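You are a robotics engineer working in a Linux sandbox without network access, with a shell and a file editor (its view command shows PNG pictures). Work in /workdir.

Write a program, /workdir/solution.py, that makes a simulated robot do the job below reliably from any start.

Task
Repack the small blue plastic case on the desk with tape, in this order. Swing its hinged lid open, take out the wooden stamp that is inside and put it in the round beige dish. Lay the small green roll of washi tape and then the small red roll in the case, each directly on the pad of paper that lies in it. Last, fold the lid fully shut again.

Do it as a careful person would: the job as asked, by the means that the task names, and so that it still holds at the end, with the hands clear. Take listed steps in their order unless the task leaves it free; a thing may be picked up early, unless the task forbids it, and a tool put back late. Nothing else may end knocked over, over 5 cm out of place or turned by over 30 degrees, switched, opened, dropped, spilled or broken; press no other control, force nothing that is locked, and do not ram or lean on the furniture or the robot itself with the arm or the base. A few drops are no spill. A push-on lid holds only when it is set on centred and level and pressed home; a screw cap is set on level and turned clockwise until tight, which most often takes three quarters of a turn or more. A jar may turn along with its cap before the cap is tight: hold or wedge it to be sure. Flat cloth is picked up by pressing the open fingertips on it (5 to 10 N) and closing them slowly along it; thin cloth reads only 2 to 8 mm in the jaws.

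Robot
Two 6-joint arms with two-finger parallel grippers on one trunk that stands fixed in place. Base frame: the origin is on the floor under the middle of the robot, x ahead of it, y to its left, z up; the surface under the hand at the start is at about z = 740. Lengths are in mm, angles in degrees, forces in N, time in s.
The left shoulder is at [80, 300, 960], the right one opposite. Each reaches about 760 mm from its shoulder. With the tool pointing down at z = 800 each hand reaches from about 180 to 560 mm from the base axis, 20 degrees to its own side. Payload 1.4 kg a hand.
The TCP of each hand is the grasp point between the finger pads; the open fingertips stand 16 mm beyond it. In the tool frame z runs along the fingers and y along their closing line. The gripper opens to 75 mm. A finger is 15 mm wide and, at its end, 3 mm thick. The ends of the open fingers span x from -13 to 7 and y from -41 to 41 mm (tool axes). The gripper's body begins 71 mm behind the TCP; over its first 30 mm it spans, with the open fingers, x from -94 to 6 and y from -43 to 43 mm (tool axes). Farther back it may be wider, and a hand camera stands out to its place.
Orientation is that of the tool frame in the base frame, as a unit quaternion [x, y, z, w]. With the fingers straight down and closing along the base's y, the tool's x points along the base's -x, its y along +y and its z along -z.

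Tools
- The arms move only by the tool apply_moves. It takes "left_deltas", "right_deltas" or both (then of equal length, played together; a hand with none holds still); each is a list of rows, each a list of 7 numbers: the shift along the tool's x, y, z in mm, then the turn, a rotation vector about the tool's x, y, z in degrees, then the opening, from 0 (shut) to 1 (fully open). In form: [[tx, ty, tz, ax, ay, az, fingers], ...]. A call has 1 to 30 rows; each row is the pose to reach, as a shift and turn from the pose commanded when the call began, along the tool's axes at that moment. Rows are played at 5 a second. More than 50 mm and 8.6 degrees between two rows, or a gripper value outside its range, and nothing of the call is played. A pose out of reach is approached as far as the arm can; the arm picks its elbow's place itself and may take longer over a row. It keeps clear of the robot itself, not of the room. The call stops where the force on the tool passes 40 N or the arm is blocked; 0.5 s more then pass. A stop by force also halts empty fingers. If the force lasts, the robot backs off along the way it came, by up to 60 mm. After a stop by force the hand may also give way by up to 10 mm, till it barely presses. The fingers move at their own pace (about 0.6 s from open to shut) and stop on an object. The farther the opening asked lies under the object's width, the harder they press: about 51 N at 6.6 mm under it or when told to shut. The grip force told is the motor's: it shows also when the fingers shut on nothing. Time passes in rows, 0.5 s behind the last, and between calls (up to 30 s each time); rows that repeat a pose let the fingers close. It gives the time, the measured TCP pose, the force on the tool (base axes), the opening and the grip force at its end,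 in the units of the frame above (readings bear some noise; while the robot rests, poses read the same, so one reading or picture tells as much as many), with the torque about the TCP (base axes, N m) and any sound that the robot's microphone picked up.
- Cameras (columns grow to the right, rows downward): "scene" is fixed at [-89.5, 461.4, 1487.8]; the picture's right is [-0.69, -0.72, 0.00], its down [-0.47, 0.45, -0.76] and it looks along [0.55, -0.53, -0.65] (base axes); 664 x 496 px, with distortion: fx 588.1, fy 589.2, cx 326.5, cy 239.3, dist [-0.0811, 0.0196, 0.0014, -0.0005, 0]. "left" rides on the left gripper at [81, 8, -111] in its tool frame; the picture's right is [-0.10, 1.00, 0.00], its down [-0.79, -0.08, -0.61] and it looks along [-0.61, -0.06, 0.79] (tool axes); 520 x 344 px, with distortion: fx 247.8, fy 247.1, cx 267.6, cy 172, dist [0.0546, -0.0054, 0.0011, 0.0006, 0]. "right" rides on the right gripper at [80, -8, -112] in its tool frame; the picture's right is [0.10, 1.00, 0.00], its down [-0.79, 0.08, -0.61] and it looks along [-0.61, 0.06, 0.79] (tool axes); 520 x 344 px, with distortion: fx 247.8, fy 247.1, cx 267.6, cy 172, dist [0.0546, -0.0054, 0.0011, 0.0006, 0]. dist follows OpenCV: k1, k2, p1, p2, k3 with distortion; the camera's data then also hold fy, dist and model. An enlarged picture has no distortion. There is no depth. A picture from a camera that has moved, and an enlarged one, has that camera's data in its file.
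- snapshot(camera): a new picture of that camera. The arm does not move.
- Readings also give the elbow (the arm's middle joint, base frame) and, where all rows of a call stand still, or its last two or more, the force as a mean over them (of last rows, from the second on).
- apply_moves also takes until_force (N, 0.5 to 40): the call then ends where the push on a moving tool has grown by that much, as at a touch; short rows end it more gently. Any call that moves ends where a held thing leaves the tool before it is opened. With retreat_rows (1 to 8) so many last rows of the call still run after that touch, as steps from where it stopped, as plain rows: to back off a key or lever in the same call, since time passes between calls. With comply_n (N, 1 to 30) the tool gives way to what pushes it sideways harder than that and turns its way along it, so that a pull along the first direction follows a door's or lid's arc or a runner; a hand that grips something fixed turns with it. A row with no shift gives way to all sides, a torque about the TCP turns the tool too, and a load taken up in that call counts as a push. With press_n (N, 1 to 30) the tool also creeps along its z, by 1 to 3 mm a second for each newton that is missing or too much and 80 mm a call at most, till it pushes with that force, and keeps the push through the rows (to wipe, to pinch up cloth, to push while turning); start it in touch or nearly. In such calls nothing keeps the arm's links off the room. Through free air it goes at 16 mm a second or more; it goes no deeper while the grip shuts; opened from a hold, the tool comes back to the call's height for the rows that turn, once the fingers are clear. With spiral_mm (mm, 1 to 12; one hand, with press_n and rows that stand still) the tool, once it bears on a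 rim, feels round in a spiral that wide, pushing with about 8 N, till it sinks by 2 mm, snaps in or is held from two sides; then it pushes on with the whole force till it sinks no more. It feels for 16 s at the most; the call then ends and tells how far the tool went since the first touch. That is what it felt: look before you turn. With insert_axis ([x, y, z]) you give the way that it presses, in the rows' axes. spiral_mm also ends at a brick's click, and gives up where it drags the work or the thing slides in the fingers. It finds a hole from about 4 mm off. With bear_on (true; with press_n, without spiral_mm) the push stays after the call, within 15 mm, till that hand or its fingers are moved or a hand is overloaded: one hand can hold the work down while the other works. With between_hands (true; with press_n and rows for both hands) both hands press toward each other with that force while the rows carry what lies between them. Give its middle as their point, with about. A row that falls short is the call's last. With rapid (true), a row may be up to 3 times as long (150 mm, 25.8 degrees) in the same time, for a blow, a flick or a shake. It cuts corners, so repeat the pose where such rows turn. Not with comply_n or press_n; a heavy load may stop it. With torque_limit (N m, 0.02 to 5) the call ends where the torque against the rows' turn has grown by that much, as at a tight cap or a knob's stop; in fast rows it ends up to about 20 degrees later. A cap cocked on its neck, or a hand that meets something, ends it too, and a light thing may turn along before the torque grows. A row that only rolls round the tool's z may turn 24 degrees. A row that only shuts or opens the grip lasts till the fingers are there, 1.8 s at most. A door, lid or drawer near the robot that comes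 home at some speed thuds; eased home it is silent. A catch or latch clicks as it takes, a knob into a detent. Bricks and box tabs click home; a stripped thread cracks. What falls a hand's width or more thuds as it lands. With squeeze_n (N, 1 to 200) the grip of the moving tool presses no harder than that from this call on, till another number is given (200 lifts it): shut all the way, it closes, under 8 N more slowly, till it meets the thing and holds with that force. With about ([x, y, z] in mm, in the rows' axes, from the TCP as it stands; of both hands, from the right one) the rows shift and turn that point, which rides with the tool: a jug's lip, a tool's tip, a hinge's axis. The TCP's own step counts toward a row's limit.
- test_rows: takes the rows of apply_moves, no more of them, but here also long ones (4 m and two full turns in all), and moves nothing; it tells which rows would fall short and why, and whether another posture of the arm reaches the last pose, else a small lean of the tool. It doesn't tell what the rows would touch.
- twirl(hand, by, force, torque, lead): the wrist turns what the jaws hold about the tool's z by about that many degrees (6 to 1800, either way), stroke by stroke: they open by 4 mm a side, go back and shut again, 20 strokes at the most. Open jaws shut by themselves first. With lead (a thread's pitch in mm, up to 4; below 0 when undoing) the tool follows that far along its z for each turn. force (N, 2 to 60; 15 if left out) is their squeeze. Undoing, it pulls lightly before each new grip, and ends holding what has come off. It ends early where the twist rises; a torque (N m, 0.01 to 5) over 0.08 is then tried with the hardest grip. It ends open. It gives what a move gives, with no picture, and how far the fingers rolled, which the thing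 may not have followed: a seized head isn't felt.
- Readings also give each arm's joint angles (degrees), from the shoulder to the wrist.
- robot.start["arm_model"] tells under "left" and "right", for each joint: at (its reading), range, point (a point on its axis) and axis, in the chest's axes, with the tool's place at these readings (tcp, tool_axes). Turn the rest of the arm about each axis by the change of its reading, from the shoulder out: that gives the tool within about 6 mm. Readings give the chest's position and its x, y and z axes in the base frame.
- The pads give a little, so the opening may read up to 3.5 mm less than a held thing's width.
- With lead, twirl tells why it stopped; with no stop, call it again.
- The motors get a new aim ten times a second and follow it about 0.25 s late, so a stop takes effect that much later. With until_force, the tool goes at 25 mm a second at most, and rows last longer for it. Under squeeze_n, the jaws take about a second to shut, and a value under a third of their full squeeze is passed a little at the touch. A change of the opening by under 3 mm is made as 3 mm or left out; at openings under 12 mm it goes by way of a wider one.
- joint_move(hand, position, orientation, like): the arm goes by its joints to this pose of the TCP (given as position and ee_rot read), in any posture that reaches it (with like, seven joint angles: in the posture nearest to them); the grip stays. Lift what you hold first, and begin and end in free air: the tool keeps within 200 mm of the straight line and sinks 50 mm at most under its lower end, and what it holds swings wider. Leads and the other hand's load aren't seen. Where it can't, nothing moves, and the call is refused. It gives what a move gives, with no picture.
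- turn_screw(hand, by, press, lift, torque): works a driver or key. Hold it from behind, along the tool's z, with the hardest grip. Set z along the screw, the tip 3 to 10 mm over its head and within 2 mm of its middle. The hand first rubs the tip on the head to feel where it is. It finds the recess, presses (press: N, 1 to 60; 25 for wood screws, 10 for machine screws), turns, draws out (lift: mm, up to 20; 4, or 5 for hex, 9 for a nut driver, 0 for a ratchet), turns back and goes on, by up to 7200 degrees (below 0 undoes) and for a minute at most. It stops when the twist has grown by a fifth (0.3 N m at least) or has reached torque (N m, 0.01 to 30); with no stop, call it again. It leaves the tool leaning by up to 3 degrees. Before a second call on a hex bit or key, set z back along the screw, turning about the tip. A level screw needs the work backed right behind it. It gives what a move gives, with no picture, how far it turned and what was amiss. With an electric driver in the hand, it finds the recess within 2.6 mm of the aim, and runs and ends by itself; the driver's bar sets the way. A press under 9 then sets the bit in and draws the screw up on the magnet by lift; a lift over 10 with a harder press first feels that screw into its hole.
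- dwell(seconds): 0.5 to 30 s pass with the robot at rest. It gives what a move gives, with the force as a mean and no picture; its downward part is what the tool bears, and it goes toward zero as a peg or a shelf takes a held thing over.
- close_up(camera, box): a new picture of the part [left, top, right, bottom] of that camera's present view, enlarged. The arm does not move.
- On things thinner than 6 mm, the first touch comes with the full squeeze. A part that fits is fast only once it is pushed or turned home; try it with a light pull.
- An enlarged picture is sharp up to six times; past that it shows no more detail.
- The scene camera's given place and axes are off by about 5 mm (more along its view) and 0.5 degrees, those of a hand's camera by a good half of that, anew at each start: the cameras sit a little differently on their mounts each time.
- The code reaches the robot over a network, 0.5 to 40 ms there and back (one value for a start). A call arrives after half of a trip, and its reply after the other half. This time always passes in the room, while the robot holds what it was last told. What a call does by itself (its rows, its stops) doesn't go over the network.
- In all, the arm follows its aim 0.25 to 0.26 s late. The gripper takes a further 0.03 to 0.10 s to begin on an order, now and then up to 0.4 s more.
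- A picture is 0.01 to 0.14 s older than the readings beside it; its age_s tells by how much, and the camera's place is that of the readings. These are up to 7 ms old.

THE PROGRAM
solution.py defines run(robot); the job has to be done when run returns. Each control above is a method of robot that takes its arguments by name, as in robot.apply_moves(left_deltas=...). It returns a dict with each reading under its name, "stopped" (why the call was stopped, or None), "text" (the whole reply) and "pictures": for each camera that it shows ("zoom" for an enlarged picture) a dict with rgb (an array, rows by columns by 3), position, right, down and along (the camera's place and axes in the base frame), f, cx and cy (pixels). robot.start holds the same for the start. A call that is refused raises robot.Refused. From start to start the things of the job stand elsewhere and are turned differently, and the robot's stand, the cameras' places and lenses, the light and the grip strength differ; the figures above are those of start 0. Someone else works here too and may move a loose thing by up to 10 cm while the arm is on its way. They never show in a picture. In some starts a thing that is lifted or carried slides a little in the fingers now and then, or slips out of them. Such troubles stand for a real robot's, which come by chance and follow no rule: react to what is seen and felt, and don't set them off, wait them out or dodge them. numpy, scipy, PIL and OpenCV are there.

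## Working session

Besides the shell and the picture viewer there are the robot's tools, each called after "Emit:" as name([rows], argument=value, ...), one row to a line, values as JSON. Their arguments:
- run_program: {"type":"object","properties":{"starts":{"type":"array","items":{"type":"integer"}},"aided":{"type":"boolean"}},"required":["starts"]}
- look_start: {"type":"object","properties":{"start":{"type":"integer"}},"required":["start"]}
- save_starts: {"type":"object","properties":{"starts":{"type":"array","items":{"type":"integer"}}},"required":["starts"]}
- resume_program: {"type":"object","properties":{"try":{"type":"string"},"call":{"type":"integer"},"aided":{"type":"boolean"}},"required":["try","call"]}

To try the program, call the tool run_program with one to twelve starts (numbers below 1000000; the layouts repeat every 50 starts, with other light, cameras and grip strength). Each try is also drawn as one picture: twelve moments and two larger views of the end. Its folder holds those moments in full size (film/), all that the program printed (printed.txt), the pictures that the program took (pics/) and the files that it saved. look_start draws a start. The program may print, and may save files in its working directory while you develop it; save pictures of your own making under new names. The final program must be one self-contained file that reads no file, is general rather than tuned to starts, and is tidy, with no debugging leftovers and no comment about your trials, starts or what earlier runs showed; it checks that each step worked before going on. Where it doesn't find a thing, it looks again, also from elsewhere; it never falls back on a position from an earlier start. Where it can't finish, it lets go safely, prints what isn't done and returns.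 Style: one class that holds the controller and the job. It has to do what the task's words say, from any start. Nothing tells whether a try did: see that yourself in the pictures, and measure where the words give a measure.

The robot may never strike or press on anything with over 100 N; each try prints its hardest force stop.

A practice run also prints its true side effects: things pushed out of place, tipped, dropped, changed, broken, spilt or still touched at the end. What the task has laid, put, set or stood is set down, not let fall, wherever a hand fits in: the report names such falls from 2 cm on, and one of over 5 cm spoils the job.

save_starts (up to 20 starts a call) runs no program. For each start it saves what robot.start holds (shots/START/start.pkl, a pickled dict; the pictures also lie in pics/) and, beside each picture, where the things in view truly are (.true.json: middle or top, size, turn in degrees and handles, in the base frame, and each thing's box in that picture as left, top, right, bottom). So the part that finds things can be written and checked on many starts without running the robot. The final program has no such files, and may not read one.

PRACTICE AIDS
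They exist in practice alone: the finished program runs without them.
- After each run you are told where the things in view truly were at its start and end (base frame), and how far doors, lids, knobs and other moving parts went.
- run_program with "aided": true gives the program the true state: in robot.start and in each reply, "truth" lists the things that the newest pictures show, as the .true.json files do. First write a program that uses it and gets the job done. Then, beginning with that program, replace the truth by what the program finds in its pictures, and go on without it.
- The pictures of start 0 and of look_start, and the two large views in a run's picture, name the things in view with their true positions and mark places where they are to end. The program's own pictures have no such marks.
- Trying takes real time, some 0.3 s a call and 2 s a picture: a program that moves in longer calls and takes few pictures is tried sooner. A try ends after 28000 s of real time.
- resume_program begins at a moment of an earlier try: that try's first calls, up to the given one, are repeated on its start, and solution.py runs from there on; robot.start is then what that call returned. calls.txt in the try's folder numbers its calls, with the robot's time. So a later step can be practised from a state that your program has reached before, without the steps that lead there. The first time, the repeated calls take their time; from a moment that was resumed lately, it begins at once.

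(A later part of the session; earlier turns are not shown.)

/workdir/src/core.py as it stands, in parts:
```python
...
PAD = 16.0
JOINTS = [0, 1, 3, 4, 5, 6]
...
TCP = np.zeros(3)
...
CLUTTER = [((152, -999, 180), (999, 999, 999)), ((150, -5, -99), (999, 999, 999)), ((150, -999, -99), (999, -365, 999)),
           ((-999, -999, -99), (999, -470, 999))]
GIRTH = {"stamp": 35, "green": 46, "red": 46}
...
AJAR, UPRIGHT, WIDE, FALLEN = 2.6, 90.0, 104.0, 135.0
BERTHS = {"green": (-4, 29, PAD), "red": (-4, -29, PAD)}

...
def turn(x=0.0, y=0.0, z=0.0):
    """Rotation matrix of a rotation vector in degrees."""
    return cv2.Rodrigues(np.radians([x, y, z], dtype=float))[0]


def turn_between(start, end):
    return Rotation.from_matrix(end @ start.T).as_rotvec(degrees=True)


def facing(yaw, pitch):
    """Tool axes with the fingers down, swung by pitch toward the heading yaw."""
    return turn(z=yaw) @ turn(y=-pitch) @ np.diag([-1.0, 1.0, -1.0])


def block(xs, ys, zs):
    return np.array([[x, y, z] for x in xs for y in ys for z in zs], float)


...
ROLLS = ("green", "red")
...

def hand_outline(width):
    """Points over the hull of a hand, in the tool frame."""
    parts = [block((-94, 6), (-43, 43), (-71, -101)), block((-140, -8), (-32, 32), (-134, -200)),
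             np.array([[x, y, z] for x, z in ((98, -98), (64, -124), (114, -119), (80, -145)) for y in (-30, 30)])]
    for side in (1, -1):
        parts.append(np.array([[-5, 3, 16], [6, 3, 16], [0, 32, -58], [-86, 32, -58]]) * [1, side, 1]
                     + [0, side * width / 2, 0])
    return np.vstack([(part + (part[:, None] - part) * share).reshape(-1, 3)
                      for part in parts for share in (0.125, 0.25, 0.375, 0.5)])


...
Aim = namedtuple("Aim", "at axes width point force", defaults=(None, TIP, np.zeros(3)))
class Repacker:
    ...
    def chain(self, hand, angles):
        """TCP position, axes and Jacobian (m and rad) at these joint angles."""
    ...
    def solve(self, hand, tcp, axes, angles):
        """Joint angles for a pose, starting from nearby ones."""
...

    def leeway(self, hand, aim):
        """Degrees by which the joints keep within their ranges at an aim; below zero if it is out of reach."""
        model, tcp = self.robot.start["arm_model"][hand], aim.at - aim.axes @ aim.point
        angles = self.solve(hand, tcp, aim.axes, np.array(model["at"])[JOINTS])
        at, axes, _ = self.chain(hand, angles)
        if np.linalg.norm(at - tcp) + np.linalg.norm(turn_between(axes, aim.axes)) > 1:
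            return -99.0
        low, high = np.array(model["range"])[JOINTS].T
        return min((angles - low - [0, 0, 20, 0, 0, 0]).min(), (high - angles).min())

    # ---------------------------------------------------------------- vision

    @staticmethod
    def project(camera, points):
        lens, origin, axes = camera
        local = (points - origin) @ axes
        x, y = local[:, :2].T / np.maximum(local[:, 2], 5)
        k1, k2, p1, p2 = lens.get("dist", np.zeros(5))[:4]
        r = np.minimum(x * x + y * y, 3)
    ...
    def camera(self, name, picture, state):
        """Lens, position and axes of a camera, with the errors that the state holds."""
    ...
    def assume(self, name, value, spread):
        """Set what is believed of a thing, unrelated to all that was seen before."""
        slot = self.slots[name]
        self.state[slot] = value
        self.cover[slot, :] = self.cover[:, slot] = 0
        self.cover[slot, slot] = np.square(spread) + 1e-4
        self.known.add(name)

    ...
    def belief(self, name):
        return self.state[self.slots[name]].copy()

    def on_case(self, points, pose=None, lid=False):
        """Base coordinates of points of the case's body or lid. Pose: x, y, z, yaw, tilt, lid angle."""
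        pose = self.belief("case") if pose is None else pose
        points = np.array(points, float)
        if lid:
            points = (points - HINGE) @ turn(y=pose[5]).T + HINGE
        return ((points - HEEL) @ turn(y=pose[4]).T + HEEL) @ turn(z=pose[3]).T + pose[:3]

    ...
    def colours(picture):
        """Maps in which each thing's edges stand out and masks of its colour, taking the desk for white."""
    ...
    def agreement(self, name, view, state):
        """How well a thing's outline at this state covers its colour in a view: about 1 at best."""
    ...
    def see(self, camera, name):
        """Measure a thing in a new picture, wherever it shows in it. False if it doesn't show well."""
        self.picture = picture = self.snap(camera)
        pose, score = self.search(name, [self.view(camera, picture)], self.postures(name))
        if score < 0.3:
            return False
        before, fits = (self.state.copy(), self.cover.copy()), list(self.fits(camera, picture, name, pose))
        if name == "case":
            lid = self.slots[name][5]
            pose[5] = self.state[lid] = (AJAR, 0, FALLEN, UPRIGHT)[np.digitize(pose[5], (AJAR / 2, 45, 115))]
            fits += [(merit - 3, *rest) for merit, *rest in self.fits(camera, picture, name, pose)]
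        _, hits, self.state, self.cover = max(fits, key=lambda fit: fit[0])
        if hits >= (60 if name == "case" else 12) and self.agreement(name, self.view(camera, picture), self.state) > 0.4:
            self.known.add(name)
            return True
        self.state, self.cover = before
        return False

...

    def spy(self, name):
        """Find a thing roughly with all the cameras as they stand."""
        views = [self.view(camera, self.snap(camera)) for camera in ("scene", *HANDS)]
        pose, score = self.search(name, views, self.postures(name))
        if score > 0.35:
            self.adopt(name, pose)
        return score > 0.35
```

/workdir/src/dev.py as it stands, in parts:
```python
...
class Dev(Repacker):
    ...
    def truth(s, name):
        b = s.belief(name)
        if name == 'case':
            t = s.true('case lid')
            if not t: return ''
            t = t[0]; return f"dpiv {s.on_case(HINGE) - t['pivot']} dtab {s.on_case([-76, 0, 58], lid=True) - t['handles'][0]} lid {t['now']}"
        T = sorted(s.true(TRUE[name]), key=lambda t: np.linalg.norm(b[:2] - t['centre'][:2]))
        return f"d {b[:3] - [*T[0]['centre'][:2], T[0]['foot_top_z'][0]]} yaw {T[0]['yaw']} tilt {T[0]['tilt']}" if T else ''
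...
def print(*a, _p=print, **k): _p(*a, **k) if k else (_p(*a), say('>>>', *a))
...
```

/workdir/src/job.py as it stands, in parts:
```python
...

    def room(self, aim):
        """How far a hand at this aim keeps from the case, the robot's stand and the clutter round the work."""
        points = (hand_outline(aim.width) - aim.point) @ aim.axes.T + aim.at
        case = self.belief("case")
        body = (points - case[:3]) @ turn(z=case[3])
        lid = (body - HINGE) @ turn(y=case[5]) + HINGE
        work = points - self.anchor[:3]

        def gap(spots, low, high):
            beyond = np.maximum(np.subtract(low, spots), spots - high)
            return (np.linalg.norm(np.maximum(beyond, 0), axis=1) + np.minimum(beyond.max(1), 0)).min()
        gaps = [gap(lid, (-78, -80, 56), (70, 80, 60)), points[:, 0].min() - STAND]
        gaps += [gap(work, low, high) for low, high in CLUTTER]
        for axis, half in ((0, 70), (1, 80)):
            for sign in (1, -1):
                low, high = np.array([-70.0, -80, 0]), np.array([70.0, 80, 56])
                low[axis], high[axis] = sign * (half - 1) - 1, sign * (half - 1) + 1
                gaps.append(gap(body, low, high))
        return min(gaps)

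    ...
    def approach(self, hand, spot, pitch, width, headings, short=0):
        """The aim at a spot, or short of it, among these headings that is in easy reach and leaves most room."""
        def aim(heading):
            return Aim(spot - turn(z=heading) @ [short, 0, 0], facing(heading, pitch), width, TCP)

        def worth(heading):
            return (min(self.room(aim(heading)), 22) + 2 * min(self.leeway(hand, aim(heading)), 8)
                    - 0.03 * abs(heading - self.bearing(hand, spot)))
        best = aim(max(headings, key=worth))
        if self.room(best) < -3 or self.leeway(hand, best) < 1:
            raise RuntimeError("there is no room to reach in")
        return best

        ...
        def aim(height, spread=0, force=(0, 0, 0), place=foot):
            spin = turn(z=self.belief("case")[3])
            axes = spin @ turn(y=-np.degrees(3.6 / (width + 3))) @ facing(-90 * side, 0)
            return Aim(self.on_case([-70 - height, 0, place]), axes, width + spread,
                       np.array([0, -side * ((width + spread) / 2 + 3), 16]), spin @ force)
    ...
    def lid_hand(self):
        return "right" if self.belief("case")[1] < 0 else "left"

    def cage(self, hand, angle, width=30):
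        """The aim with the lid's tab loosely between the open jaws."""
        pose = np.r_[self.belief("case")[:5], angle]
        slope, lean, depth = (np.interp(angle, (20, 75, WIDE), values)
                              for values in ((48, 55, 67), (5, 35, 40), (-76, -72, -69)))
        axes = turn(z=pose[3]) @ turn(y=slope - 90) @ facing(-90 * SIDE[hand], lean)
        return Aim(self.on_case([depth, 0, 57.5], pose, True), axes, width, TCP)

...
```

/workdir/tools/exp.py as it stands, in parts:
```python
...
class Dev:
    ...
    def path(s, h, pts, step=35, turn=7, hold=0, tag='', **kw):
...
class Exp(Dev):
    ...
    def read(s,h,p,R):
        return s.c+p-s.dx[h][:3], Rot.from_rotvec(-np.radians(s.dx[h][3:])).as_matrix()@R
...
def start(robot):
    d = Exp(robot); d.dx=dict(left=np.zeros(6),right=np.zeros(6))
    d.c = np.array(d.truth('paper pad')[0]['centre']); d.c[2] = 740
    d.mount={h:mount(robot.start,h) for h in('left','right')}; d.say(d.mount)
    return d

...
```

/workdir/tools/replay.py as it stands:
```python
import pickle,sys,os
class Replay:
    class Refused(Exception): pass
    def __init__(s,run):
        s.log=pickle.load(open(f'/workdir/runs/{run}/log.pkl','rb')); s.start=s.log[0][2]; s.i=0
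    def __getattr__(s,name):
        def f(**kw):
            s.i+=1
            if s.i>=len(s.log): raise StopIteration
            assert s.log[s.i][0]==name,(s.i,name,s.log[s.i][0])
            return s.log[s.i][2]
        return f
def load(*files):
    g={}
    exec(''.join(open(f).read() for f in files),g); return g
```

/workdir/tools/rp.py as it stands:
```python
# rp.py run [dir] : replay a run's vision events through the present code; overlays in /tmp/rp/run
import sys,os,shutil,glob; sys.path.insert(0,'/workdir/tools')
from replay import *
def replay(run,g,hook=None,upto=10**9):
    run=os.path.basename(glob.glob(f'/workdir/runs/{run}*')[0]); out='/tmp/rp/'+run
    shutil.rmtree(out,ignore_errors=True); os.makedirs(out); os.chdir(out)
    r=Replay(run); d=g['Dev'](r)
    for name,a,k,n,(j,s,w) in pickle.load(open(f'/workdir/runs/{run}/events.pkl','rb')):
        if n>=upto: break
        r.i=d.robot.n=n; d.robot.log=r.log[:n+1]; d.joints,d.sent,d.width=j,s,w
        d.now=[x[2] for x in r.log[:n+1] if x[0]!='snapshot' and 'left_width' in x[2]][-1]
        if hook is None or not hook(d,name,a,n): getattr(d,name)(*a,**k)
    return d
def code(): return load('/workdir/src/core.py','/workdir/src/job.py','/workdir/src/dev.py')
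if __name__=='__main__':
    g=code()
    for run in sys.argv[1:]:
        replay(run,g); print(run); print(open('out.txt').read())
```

View /workdir/view/s.jpg

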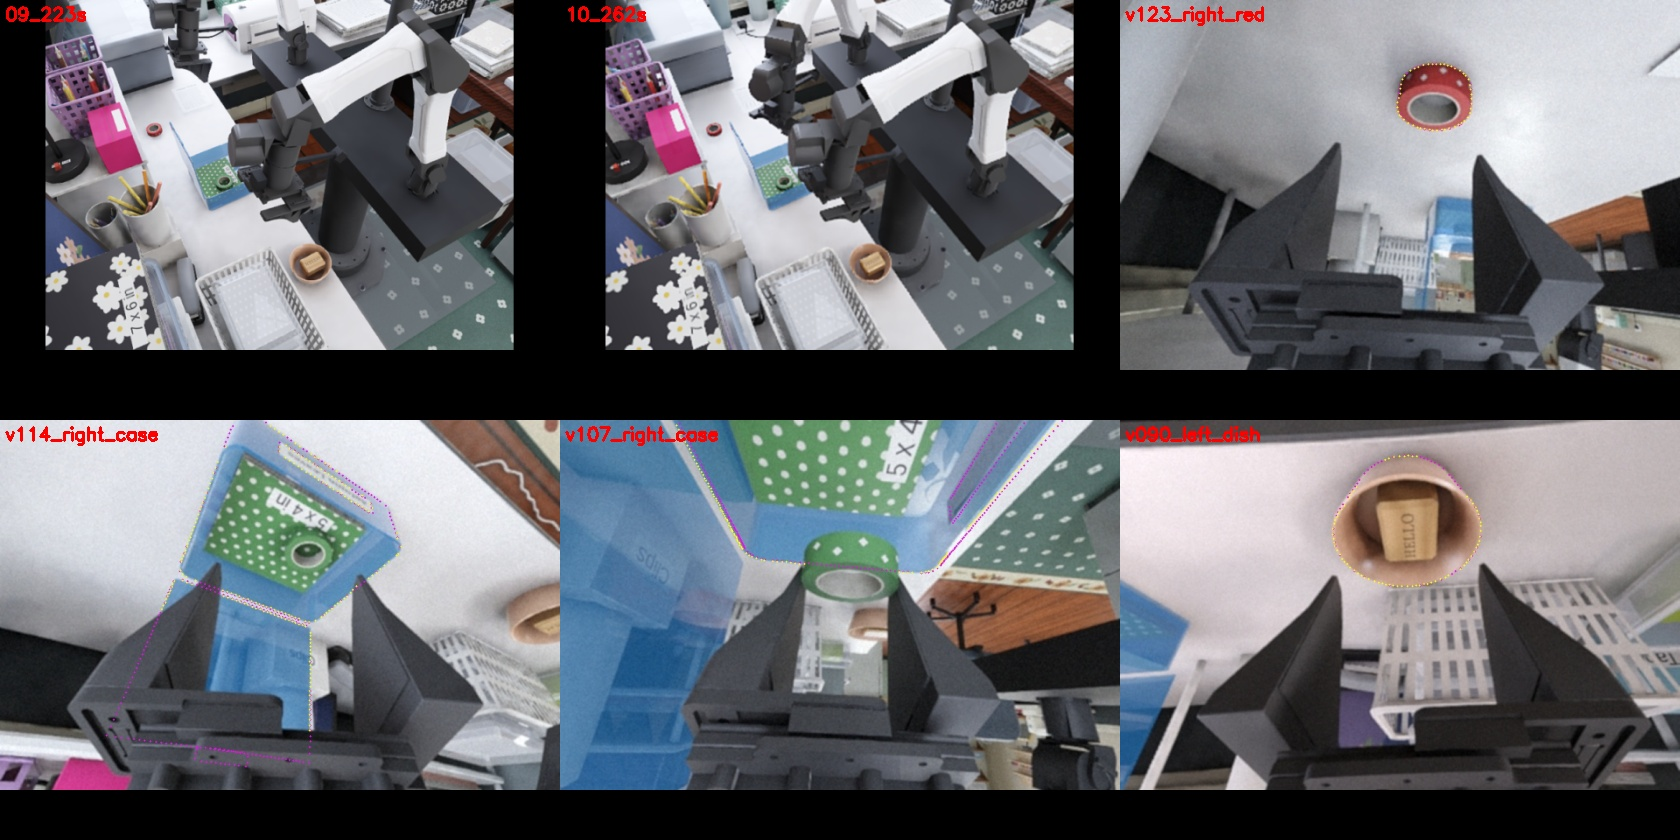

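```bash
cd /workdir; python - <<'E'
s=open('src/core.py').read()
old=s[s.index('def hand_outline'):s.index('    for side in (1, -1):\n        parts.append')]
new='''def hand_outline(width, roll):
    """Points over the hull of a hand and of its wrist, which doesn't roll with it, in the tool frame."""
    parts = [block((-94, 6), (-43, 43), (-71, -101)),
             block((-97, 35), (-32, 32), (-134, -200)) @ turn(z=ROLL_SENSE * roll).T + [-43.5, 0, 0],
             np.array([[x, y, z] for x, z in ((98, -98), (64, -124), (114, -119), (80, -145)) for y in (-30, 30)])]
'''
s=s.replace(old,new.replace('ROLL_SENSE * ','-'))
old=s[s.index('    def leeway(self'):s.index('    # ---------------------------------------------------------------- vision')]
new='''    def posture(self, hand, aim):
        """Joint angles at an aim and the degrees by which they keep within their ranges, below zero if out of reach."""
        model, tcp = self.robot.start["arm_model"][hand], aim.at - aim.axes @ aim.point
        angles = self.solve(hand, tcp, aim.axes, np.array(model["at"])[JOINTS])
        at, axes, _ = self.chain(hand, angles)
        if np.linalg.norm(at - tcp) + np.linalg.norm(turn_between(axes, aim.axes)) > 1:
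            return angles, -99.0
        low, high = np.array(model["range"])[JOINTS].T
        return angles, min((angles - low - [0, 0, 20, 0, 0, 0]).min(), (high - angles).min())

'''
s=s.replace(old,new)
open('src/core.py','w').write(s)
s=open('src/job.py').read()
s=s.replace('''    def room(self, aim):''','''    def room(self, hand, aim):''').replace("(hand_outline(aim.width) - aim.point)","(hand_outline(aim.width, self.posture(hand, aim)[0][5]) - aim.point)")
s=s.replace("self.room(aim(heading))","self.room(hand, aim(heading))").replace("self.leeway(hand, aim(heading))","self.posture(hand, aim(heading))[1]").replace("self.room(best)","self.room(hand, best)").replace("self.leeway(hand, best)","self.posture(hand, best)[1]")
open('src/job.py','w').write(s)
E
cat > /tmp/e.py <<'E'
import sys,pickle; sys.path.insert(0,'/workdir/tools')
from replay import load
import numpy as np
g=load('/workdir/src/core.py','/workdir/src/job.py'); globals().update(g)
class R: pass
r=R(); r.start=pickle.load(open('/workdir/shots/0/start.pkl','rb')); d=Repacker(r)
print(np.round(r.start['arm_model']['right']['axis'],2).tolist(), np.round(r.start['arm_model']['right']['tool_axes'],2).tolist())
def wrist(h,a):
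    q=d.posture(h,a)[0]; return (block((-97, 35), (-32, 32), (-134, -200)) @ turn(z=-q[5]).T + [-43.5, 0, 0]-a.point)@a.axes.T+a.at
d.anchor=np.array([460,-30,740,0,0,0.]); d.assume('case',[450,-30,740,0,0,90],[1]*6)
a=Aim(np.array([567,-335,795.]),facing(90,32),70,TCP); print(wrist('right',a).round(), d.room('right',a))
for c in [(405,20),(455,70),(485,-30),(485,20)]:
  d.anchor=np.array([c[0]+(5 if c[0]<480 else 25),c[1],740,0,0,0.]); d.assume('case',[*c,740,0,0,90],[1]*6); h=d.lid_hand()
  print(c,h,'cage wrist xmax,zmin',[(int(wrist(h,d.cage(h,t))[:,0].max()-d.anchor[0]),int(wrist(h,d.cage(h,t))[:,2].min()-740)) for t in (0,50,90,104)])
  for spot in [(-4,29),(-4,-29),(-12,29),(-12,-29)]:
    o=[]
    for pitch in (25,32,42):
        row=[]
        for hd in (20,45,60,70,80,90,100):
            a=Aim(d.on_case([*spot,34]),facing(hd,pitch),56,TCP)
            row.append(f"{d.room('right',a):.0f}"+('!' if d.posture('right',a)[1]<5 else ''))
        o.append(f'p{pitch}: '+' '.join(row))
    print('  ',spot,' | '.join(o))
E
python /tmp/e.py
```

```text
[[0.0, 0.0, 1.0], [0.0, 1.0, 0.0], [0.0, 0.0, 0.0], [0.0, 1.0, 0.0], [0.0, 1.0, 0.0], [-1.0, 0.0, -0.0], [0.0, -0.01, -1.0]] [[-1.0, -0.0, -0.0], [-0.0, 1.0, -0.01], [0.0, -0.01, -1.0]]
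[[ 656. -412.  905.]
 [ 656. -447.  961.]
 [ 668. -359.  938.]
 [ 668. -394.  994.]
 [ 526. -390.  919.]
 [ 526. -425.  975.]
 [ 539. -337.  952.]
 [ 539. -372. 1008.]] -56.385127896163
(405, 20) left cage wrist xmax,zmin [(-137, 107), (-76, 230), (40, 277), (90, 285)]
   (-4, 29) p25: 3 1 -0 0 -0 0 -2 | p32: 5 3 2 4 -0 0 -1 | p42: 7 10 8 8 -1 -1 -1
   (-4, -29) p25: 2 1 -0 -0 -1 -2 -0 | p32: 2 3 2 0 -1 -2 -1 | p42: 1 -1 5 8 -1 -2 -0
   (-12, 29) p25: 3 3 4 2 -1 -1 0 | p32: 5 7 5 4 1 -1 -1 | p42: 7 6 2 2 4 -0 -2
   (-12, -29) p25: 2 3 2 -1 -2 -1 -2 | p32: 2 3 5 4 -0 -1 -2 | p42: 1 -1 2 2 2 -1 -1
(455, 70) left cage wrist xmax,zmin [(-137, 99), (-79, 223), (37, 270), (86, 276)]
   (-4, 29) p25: 3 1 -0 0 0 -0 -2 | p32: 5 3 2 4 -0 -1 -0 | p42: 7 10 8 8 -0 -2 -1
   (-4, -29) p25: 2 1 -0 0 -2 -1 -1 | p32: 2 3 2 1 -0 -1 -2 | p42: 1 -1 5 8 1 -2 -2
   (-12, 29) p25: 3 3 4 2 -1 -1 0 | p32: 5 7 5 4 1 -1 -2 | p42: 7 6 2 2 4 1 -2
   (-12, -29) p25: 2 3 3 -2 -1 0 -2 | p32: 2 3 5 4 -1 0 -1 | p42: 1 -1 2 2 4 1 -1
(485, -30) right cage wrist xmax,zmin [(-125, 127), (-59, 253), (69, 283), (121, 280)]
   (-4, 29) p25: 3 1 -0 -1 -1 0 -0 | p32: 5 3 2 -1 -2 -0 -2 | p42: 7 10 8 4 -0 0 -0
   (-4, -29) p25: 2 1 -0 -2 -1 -2 -1 | p32: 2 3 0 -2 -2 -1 -2 | p42: 1 -1 5 0 -1 -0 -1
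   (-12, 29) p25: 3 3 -1 -1 -1 -1 -1 | p32: 5 7 5 1 -2 -1 -1 | p42: 7 6 2 2 -1 -1 -2
   (-12, -29) p25: 2 3 -1 -1 -1 -2 -2 | p32: 2 3 5 -2 -2 -2 -1 | p42: 1 -1 2 2 -1 -1 0
(485, 20) left cage wrist xmax,zmin [(-157, 99), (-98, 224), (19, 273), (68, 281)]
   (-4, 29) p25: 3 1 -0 -1 -1 -2 -0 | p32: 5 3 2 0 -1 -2 -2 | p42: 7 10 8 8 -0 -2 -0
   (-4, -29) p25: 2 1 -0 -2 -1 -1 -1 | p32: 2 3 2 -1 -2 -1 -2 | p42: 1 -1 5 4 -0 -1 -0
   (-12, 29) p25: 3 3 2 -1 -2 -1 -1 | p32: 5 7 5 4 -0 -1 -2 | p42: 7 6 2 2 2 -0 -1
   (-12, -29) p25: 2 3 -1 -2 -1 -1 -1 | p32: 2 3 5 1 -2 -2 -1 | p42: 1 -1 2 2 -2 -1 -1
```

```bash
cd /workdir; cat > /tmp/e.py <<'E'
import sys,pickle; sys.path.insert(0,'/workdir/tools')
from replay import load
import numpy as np
g=load('/workdir/src/core.py','/workdir/src/job.py'); globals().update(g)
class R: pass
r=R(); r.start=pickle.load(open('/workdir/shots/0/start.pkl','rb')); d=Repacker(r)
c=(485,-30); d.anchor=np.array([510,-30,740,0,0,0.]); d.assume('case',[*c,740,0,0,90],[1]*6)
def gap(spots, low, high):
    beyond = np.maximum(np.subtract(low, spots), spots - high)
    return (np.linalg.norm(np.maximum(beyond, 0), axis=1) + np.minimum(beyond.max(1), 0)).min()
C={}
def ev(spot,hd,pitch):
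    if (hd,pitch) not in C:
        a=Aim(d.on_case([0,0,34]),facing(hd,pitch),56,TCP); C[hd,pitch]=hand_outline(56,d.posture('right',a)[0][5])@a.axes.T+[0,0,34]
    P=C[hd,pitch]+[*spot,0]
    lid=gap(P,(71,-80,57),(200,80,207)); rim=min(gap(P,(-70,-80,0),(-68,80,56)),gap(P,(68,-80,0),(70,80,56)),gap(P,(-70,-80,0),(70,-78,56)),gap(P,(-70,78,0),(70,80,56)))
    return P,lid,rim
S=[(x,y) for x in range(-16,37,4) for y in range(-30,31,4)]
H=[(h,p) for h in range(-20,81,10) for p in (26,34,42)]
T={(s,h):ev(s,*h) for s in S for h in H}
sc={k:min(v[1]-10,v[2]) for k,v in T.items()}
best={s:max(H,key=lambda h:sc[s,h]) for s in S}
out=[]
for gs in S:
    for rs in S:
        if not 57<np.hypot(gs[0]-rs[0],gs[1]-rs[1])<62 or sc[gs,best[gs]]<5: continue
        for h in H:
            if sc[rs,h]<5: continue
            P=T[rs,h][0]; P=P[P[:,2]<45]; fg=np.hypot(np.maximum(np.linalg.norm(P[:,:2]-gs,axis=1)-24,0),np.maximum(P[:,2]-31,0)).min()
            out.append((round(min(sc[gs,best[gs]],sc[rs,h],fg),1),gs,best[gs],np.round(T[gs,best[gs]][1:]).tolist(),rs,h,np.round(T[rs,h][1:]).tolist(),round(fg)))
for o in sorted(out)[::-1][:14]: print(*o)
E
python /tmp/e.py
```

```text
9.9 (-16, 26) (20, 42) [43.0, 10.0] (16, -22) (-10, 42) [20.0, 11.0] 11
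9.9 (-16, -26) (-20, 42) [43.0, 10.0] (16, 22) (10, 42) [20.0, 11.0] 11
9.6 (-16, 26) (20, 42) [43.0, 10.0] (24, -18) (0, 42) [22.0, 10.0] 11
9.6 (-16, -26) (-20, 42) [43.0, 10.0] (24, 18) (0, 42) [22.0, 10.0] 11
8.9 (-16, 26) (20, 42) [43.0, 10.0] (8, -26) (-20, 42) [19.0, 10.0] 11
8.9 (-16, -26) (-20, 42) [43.0, 10.0] (8, 26) (20, 42) [19.0, 10.0] 11
7.9 (-12, 26) (20, 42) [39.0, 10.0] (28, -18) (0, 42) [18.0, 10.0] 11
7.9 (-12, -26) (-20, 42) [39.0, 10.0] (28, 18) (0, 42) [18.0, 10.0] 11
7.9 (-16, 26) (20, 42) [43.0, 10.0] (28, -14) (0, 42) [18.0, 13.0] 13
7.9 (-16, 22) (20, 34) [30.0, 11.0] (28, -18) (0, 42) [18.0, 10.0] 13
7.9 (-16, -22) (-20, 34) [30.0, 11.0] (28, 18) (0, 42) [18.0, 10.0] 13
7.9 (-16, -26) (-20, 42) [43.0, 10.0] (28, 14) (0, 42) [18.0, 13.0] 13
7.7 (-8, 30) (40, 42) [21.0, 8.0] (28, -18) (0, 42) [18.0, 10.0] 9
7.2 (-16, -26) (-20, 42) [43.0, 10.0] (-4, 30) (40, 42) [17.0, 8.0] 14
```

```bash
cd /workdir; python - <<'E'
s=open('src/core.py').read()
s=s.replace('BERTHS = {"green": (-4, 29, PAD), "red": (-4, -29, PAD)}','BERTHS = {"green": (-14, 25, PAD), "red": (25, -20, PAD)}\nREACH_IN = 42.0')
s=s.replace("((-999, -999, -99), (999, -470, 999))]","((-999, -999, -99), (999, -470, 999)), ((-12, 303, -99), (999, 999, 155))]")
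s=s.replace('''        if score < 0.3:
            return False
        before, fits''','''        if score < 0.3 and name != "case" or pose is None:
            return False
        before, fits''')
s=s.replace('''        if hits >= (60 if name == "case" else 12) and self.agreement(name, self.view(camera, picture), self.state) > 0.4:''','''        least = 60 if name == "case" else 12
        if hits >= least * (1 if self.agreement(name, self.view(camera, picture), self.state) > 0.4 else 2):''')
s=s.replace('''    def spy(self, name):''','''    def see_in_case(self, camera, name):
        """Find a roll on the pad in the last picture, by its coloured top round a pale core."""
        view, colour = self.camera(camera, self.picture, self.state), self.colours(self.picture)[0][name]
        spots = self.on_case(block(np.arange(-46, 47, 2), np.arange(-56, 57, 2), (PAD,)))
        ring = np.array([turn(z=angle)[:, 0] for angle in range(0, 360, 15)])
        far = ring[ring @ (spots.mean(0) - view[1]) > 0]

        def sample(points):
            pixels = self.project(view, (spots[:, None] + points).reshape(-1, 3))
            return map_coordinates(colour, pixels.T[::-1], order=1).reshape(len(spots), -1)
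        top, core = sample(20.5 * ring + [0, 0, 15]), sample(np.vstack([15.7 * ring + [0, 0, 15], 15 * far + [0, 0, 12]]))
        contrast = np.percentile(top, 20, axis=1) - np.percentile(np.abs(core), 80, axis=1)
        self.contrast = contrast
        if contrast.max() > 0.05:
            self.assume(name, [*spots[np.argmax(contrast)], 0], [2, 2, 0, 0])
        return contrast.max() > 0.05

    def spy(self, name):''')
open('src/core.py','w').write(s)
E
cat > /tmp/g.py <<'E'
import sys; sys.path.insert(0,'/workdir/tools')
from rp import *
g=code(); globals().update(g)
def hook(d,name,a,n):
    if name=='see' and n+1 in (61,67,105,114,135,138):
        d.see(*a)
        for nm in ROLLS:
            ok=d.see_in_case(a[0],nm); c=d.contrast; print(n+1,nm,ok,np.round(c.max(),3),d.belief(nm),d.truth(nm) if ok else '')
        return True
    if name=='see' and n+1 in (100,123):
        d.see(*a); cam=d.camera(a[0],d.picture,d.state); m=d.colours(d.picture)[0][a[1]]
        ring = np.array([turn(z=angle)[:, 0] for angle in range(0, 360, 15)])
        print(a, [(r,round(float(np.median(map_coordinates(m,d.project(cam,d.belief(a[1])[:3]+r*ring+[0,0,15]).T[::-1],order=1))),2)) for r in np.arange(13,26,1.).tolist()]); return True
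replay('038',g,hook)
E
python /tmp/g.py; grep "^#107" /tmp/rp/038*/out.txt
```

```text
61 green False -0.001 [0. 0. 0. 0.] 
61 red False -0.037 [0. 0. 0. 0.] 
67 green False -0.003 [0. 0. 0. 0.] 
67 red False -0.041 [0. 0. 0. 0.] 
('right', 'green') [(13.0, 0.0), (14.0, 0.01), (15.0, 0.01), (16.0, 0.03), (17.0, 0.07), (18.0, 0.13), (19.0, 0.17), (20.0, 0.19), (21.0, 0.19), (22.0, 0.18), (23.0, 0.15), (24.0, 0.1), (25.0, 0.06)]
105 green False -0.001 [ 427.1 -323.   739.9   -0. ] 
105 red False -0.014 [0. 0. 0. 0.] 
114 green True 0.127 [449.4  -1.3 756.1   0. ] d [-0.6  3.7  0.1] yaw -46.0 tilt 0
114 red False -0.279 [0. 0. 0. 0.] 
('right', 'red') [(13.0, 0.0), (14.0, 0.01), (15.0, 0.04), (16.0, 0.11), (17.0, 0.22), (18.0, 0.36), (19.0, 0.46), (20.0, 0.48), (21.0, 0.48), (22.0, 0.46), (23.0, 0.39), (24.0, 0.26), (25.0, 0.13)]
135 green True 0.126 [449.1  -1.9 756.1   0. ] d [-0.9  3.1  0.1] yaw -46.0 tilt 0
135 red False -0.266 [ 565.1 -318.9  740.     0. ] 
138 green True 0.126 [450.1  -3.4 756.1   0. ] d [0.1 1.6 0.1] yaw -46.0 tilt 0
138 red False -0.271 [ 565.  -318.8  740.     0. ] 
#107 see r case ok 0.80>0.03 [120/120 120/120 67/67 41/42 64/64 63/63 116/118 162/163 162/163 76/76 42/43 90/91 71/71 90/90] [450.5 -28.9 740.1   2.   -0.  134.9] dpiv [-0.5  2.6  0.1] dtab [101.6   6.2 -43.8] lid 91.0
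```

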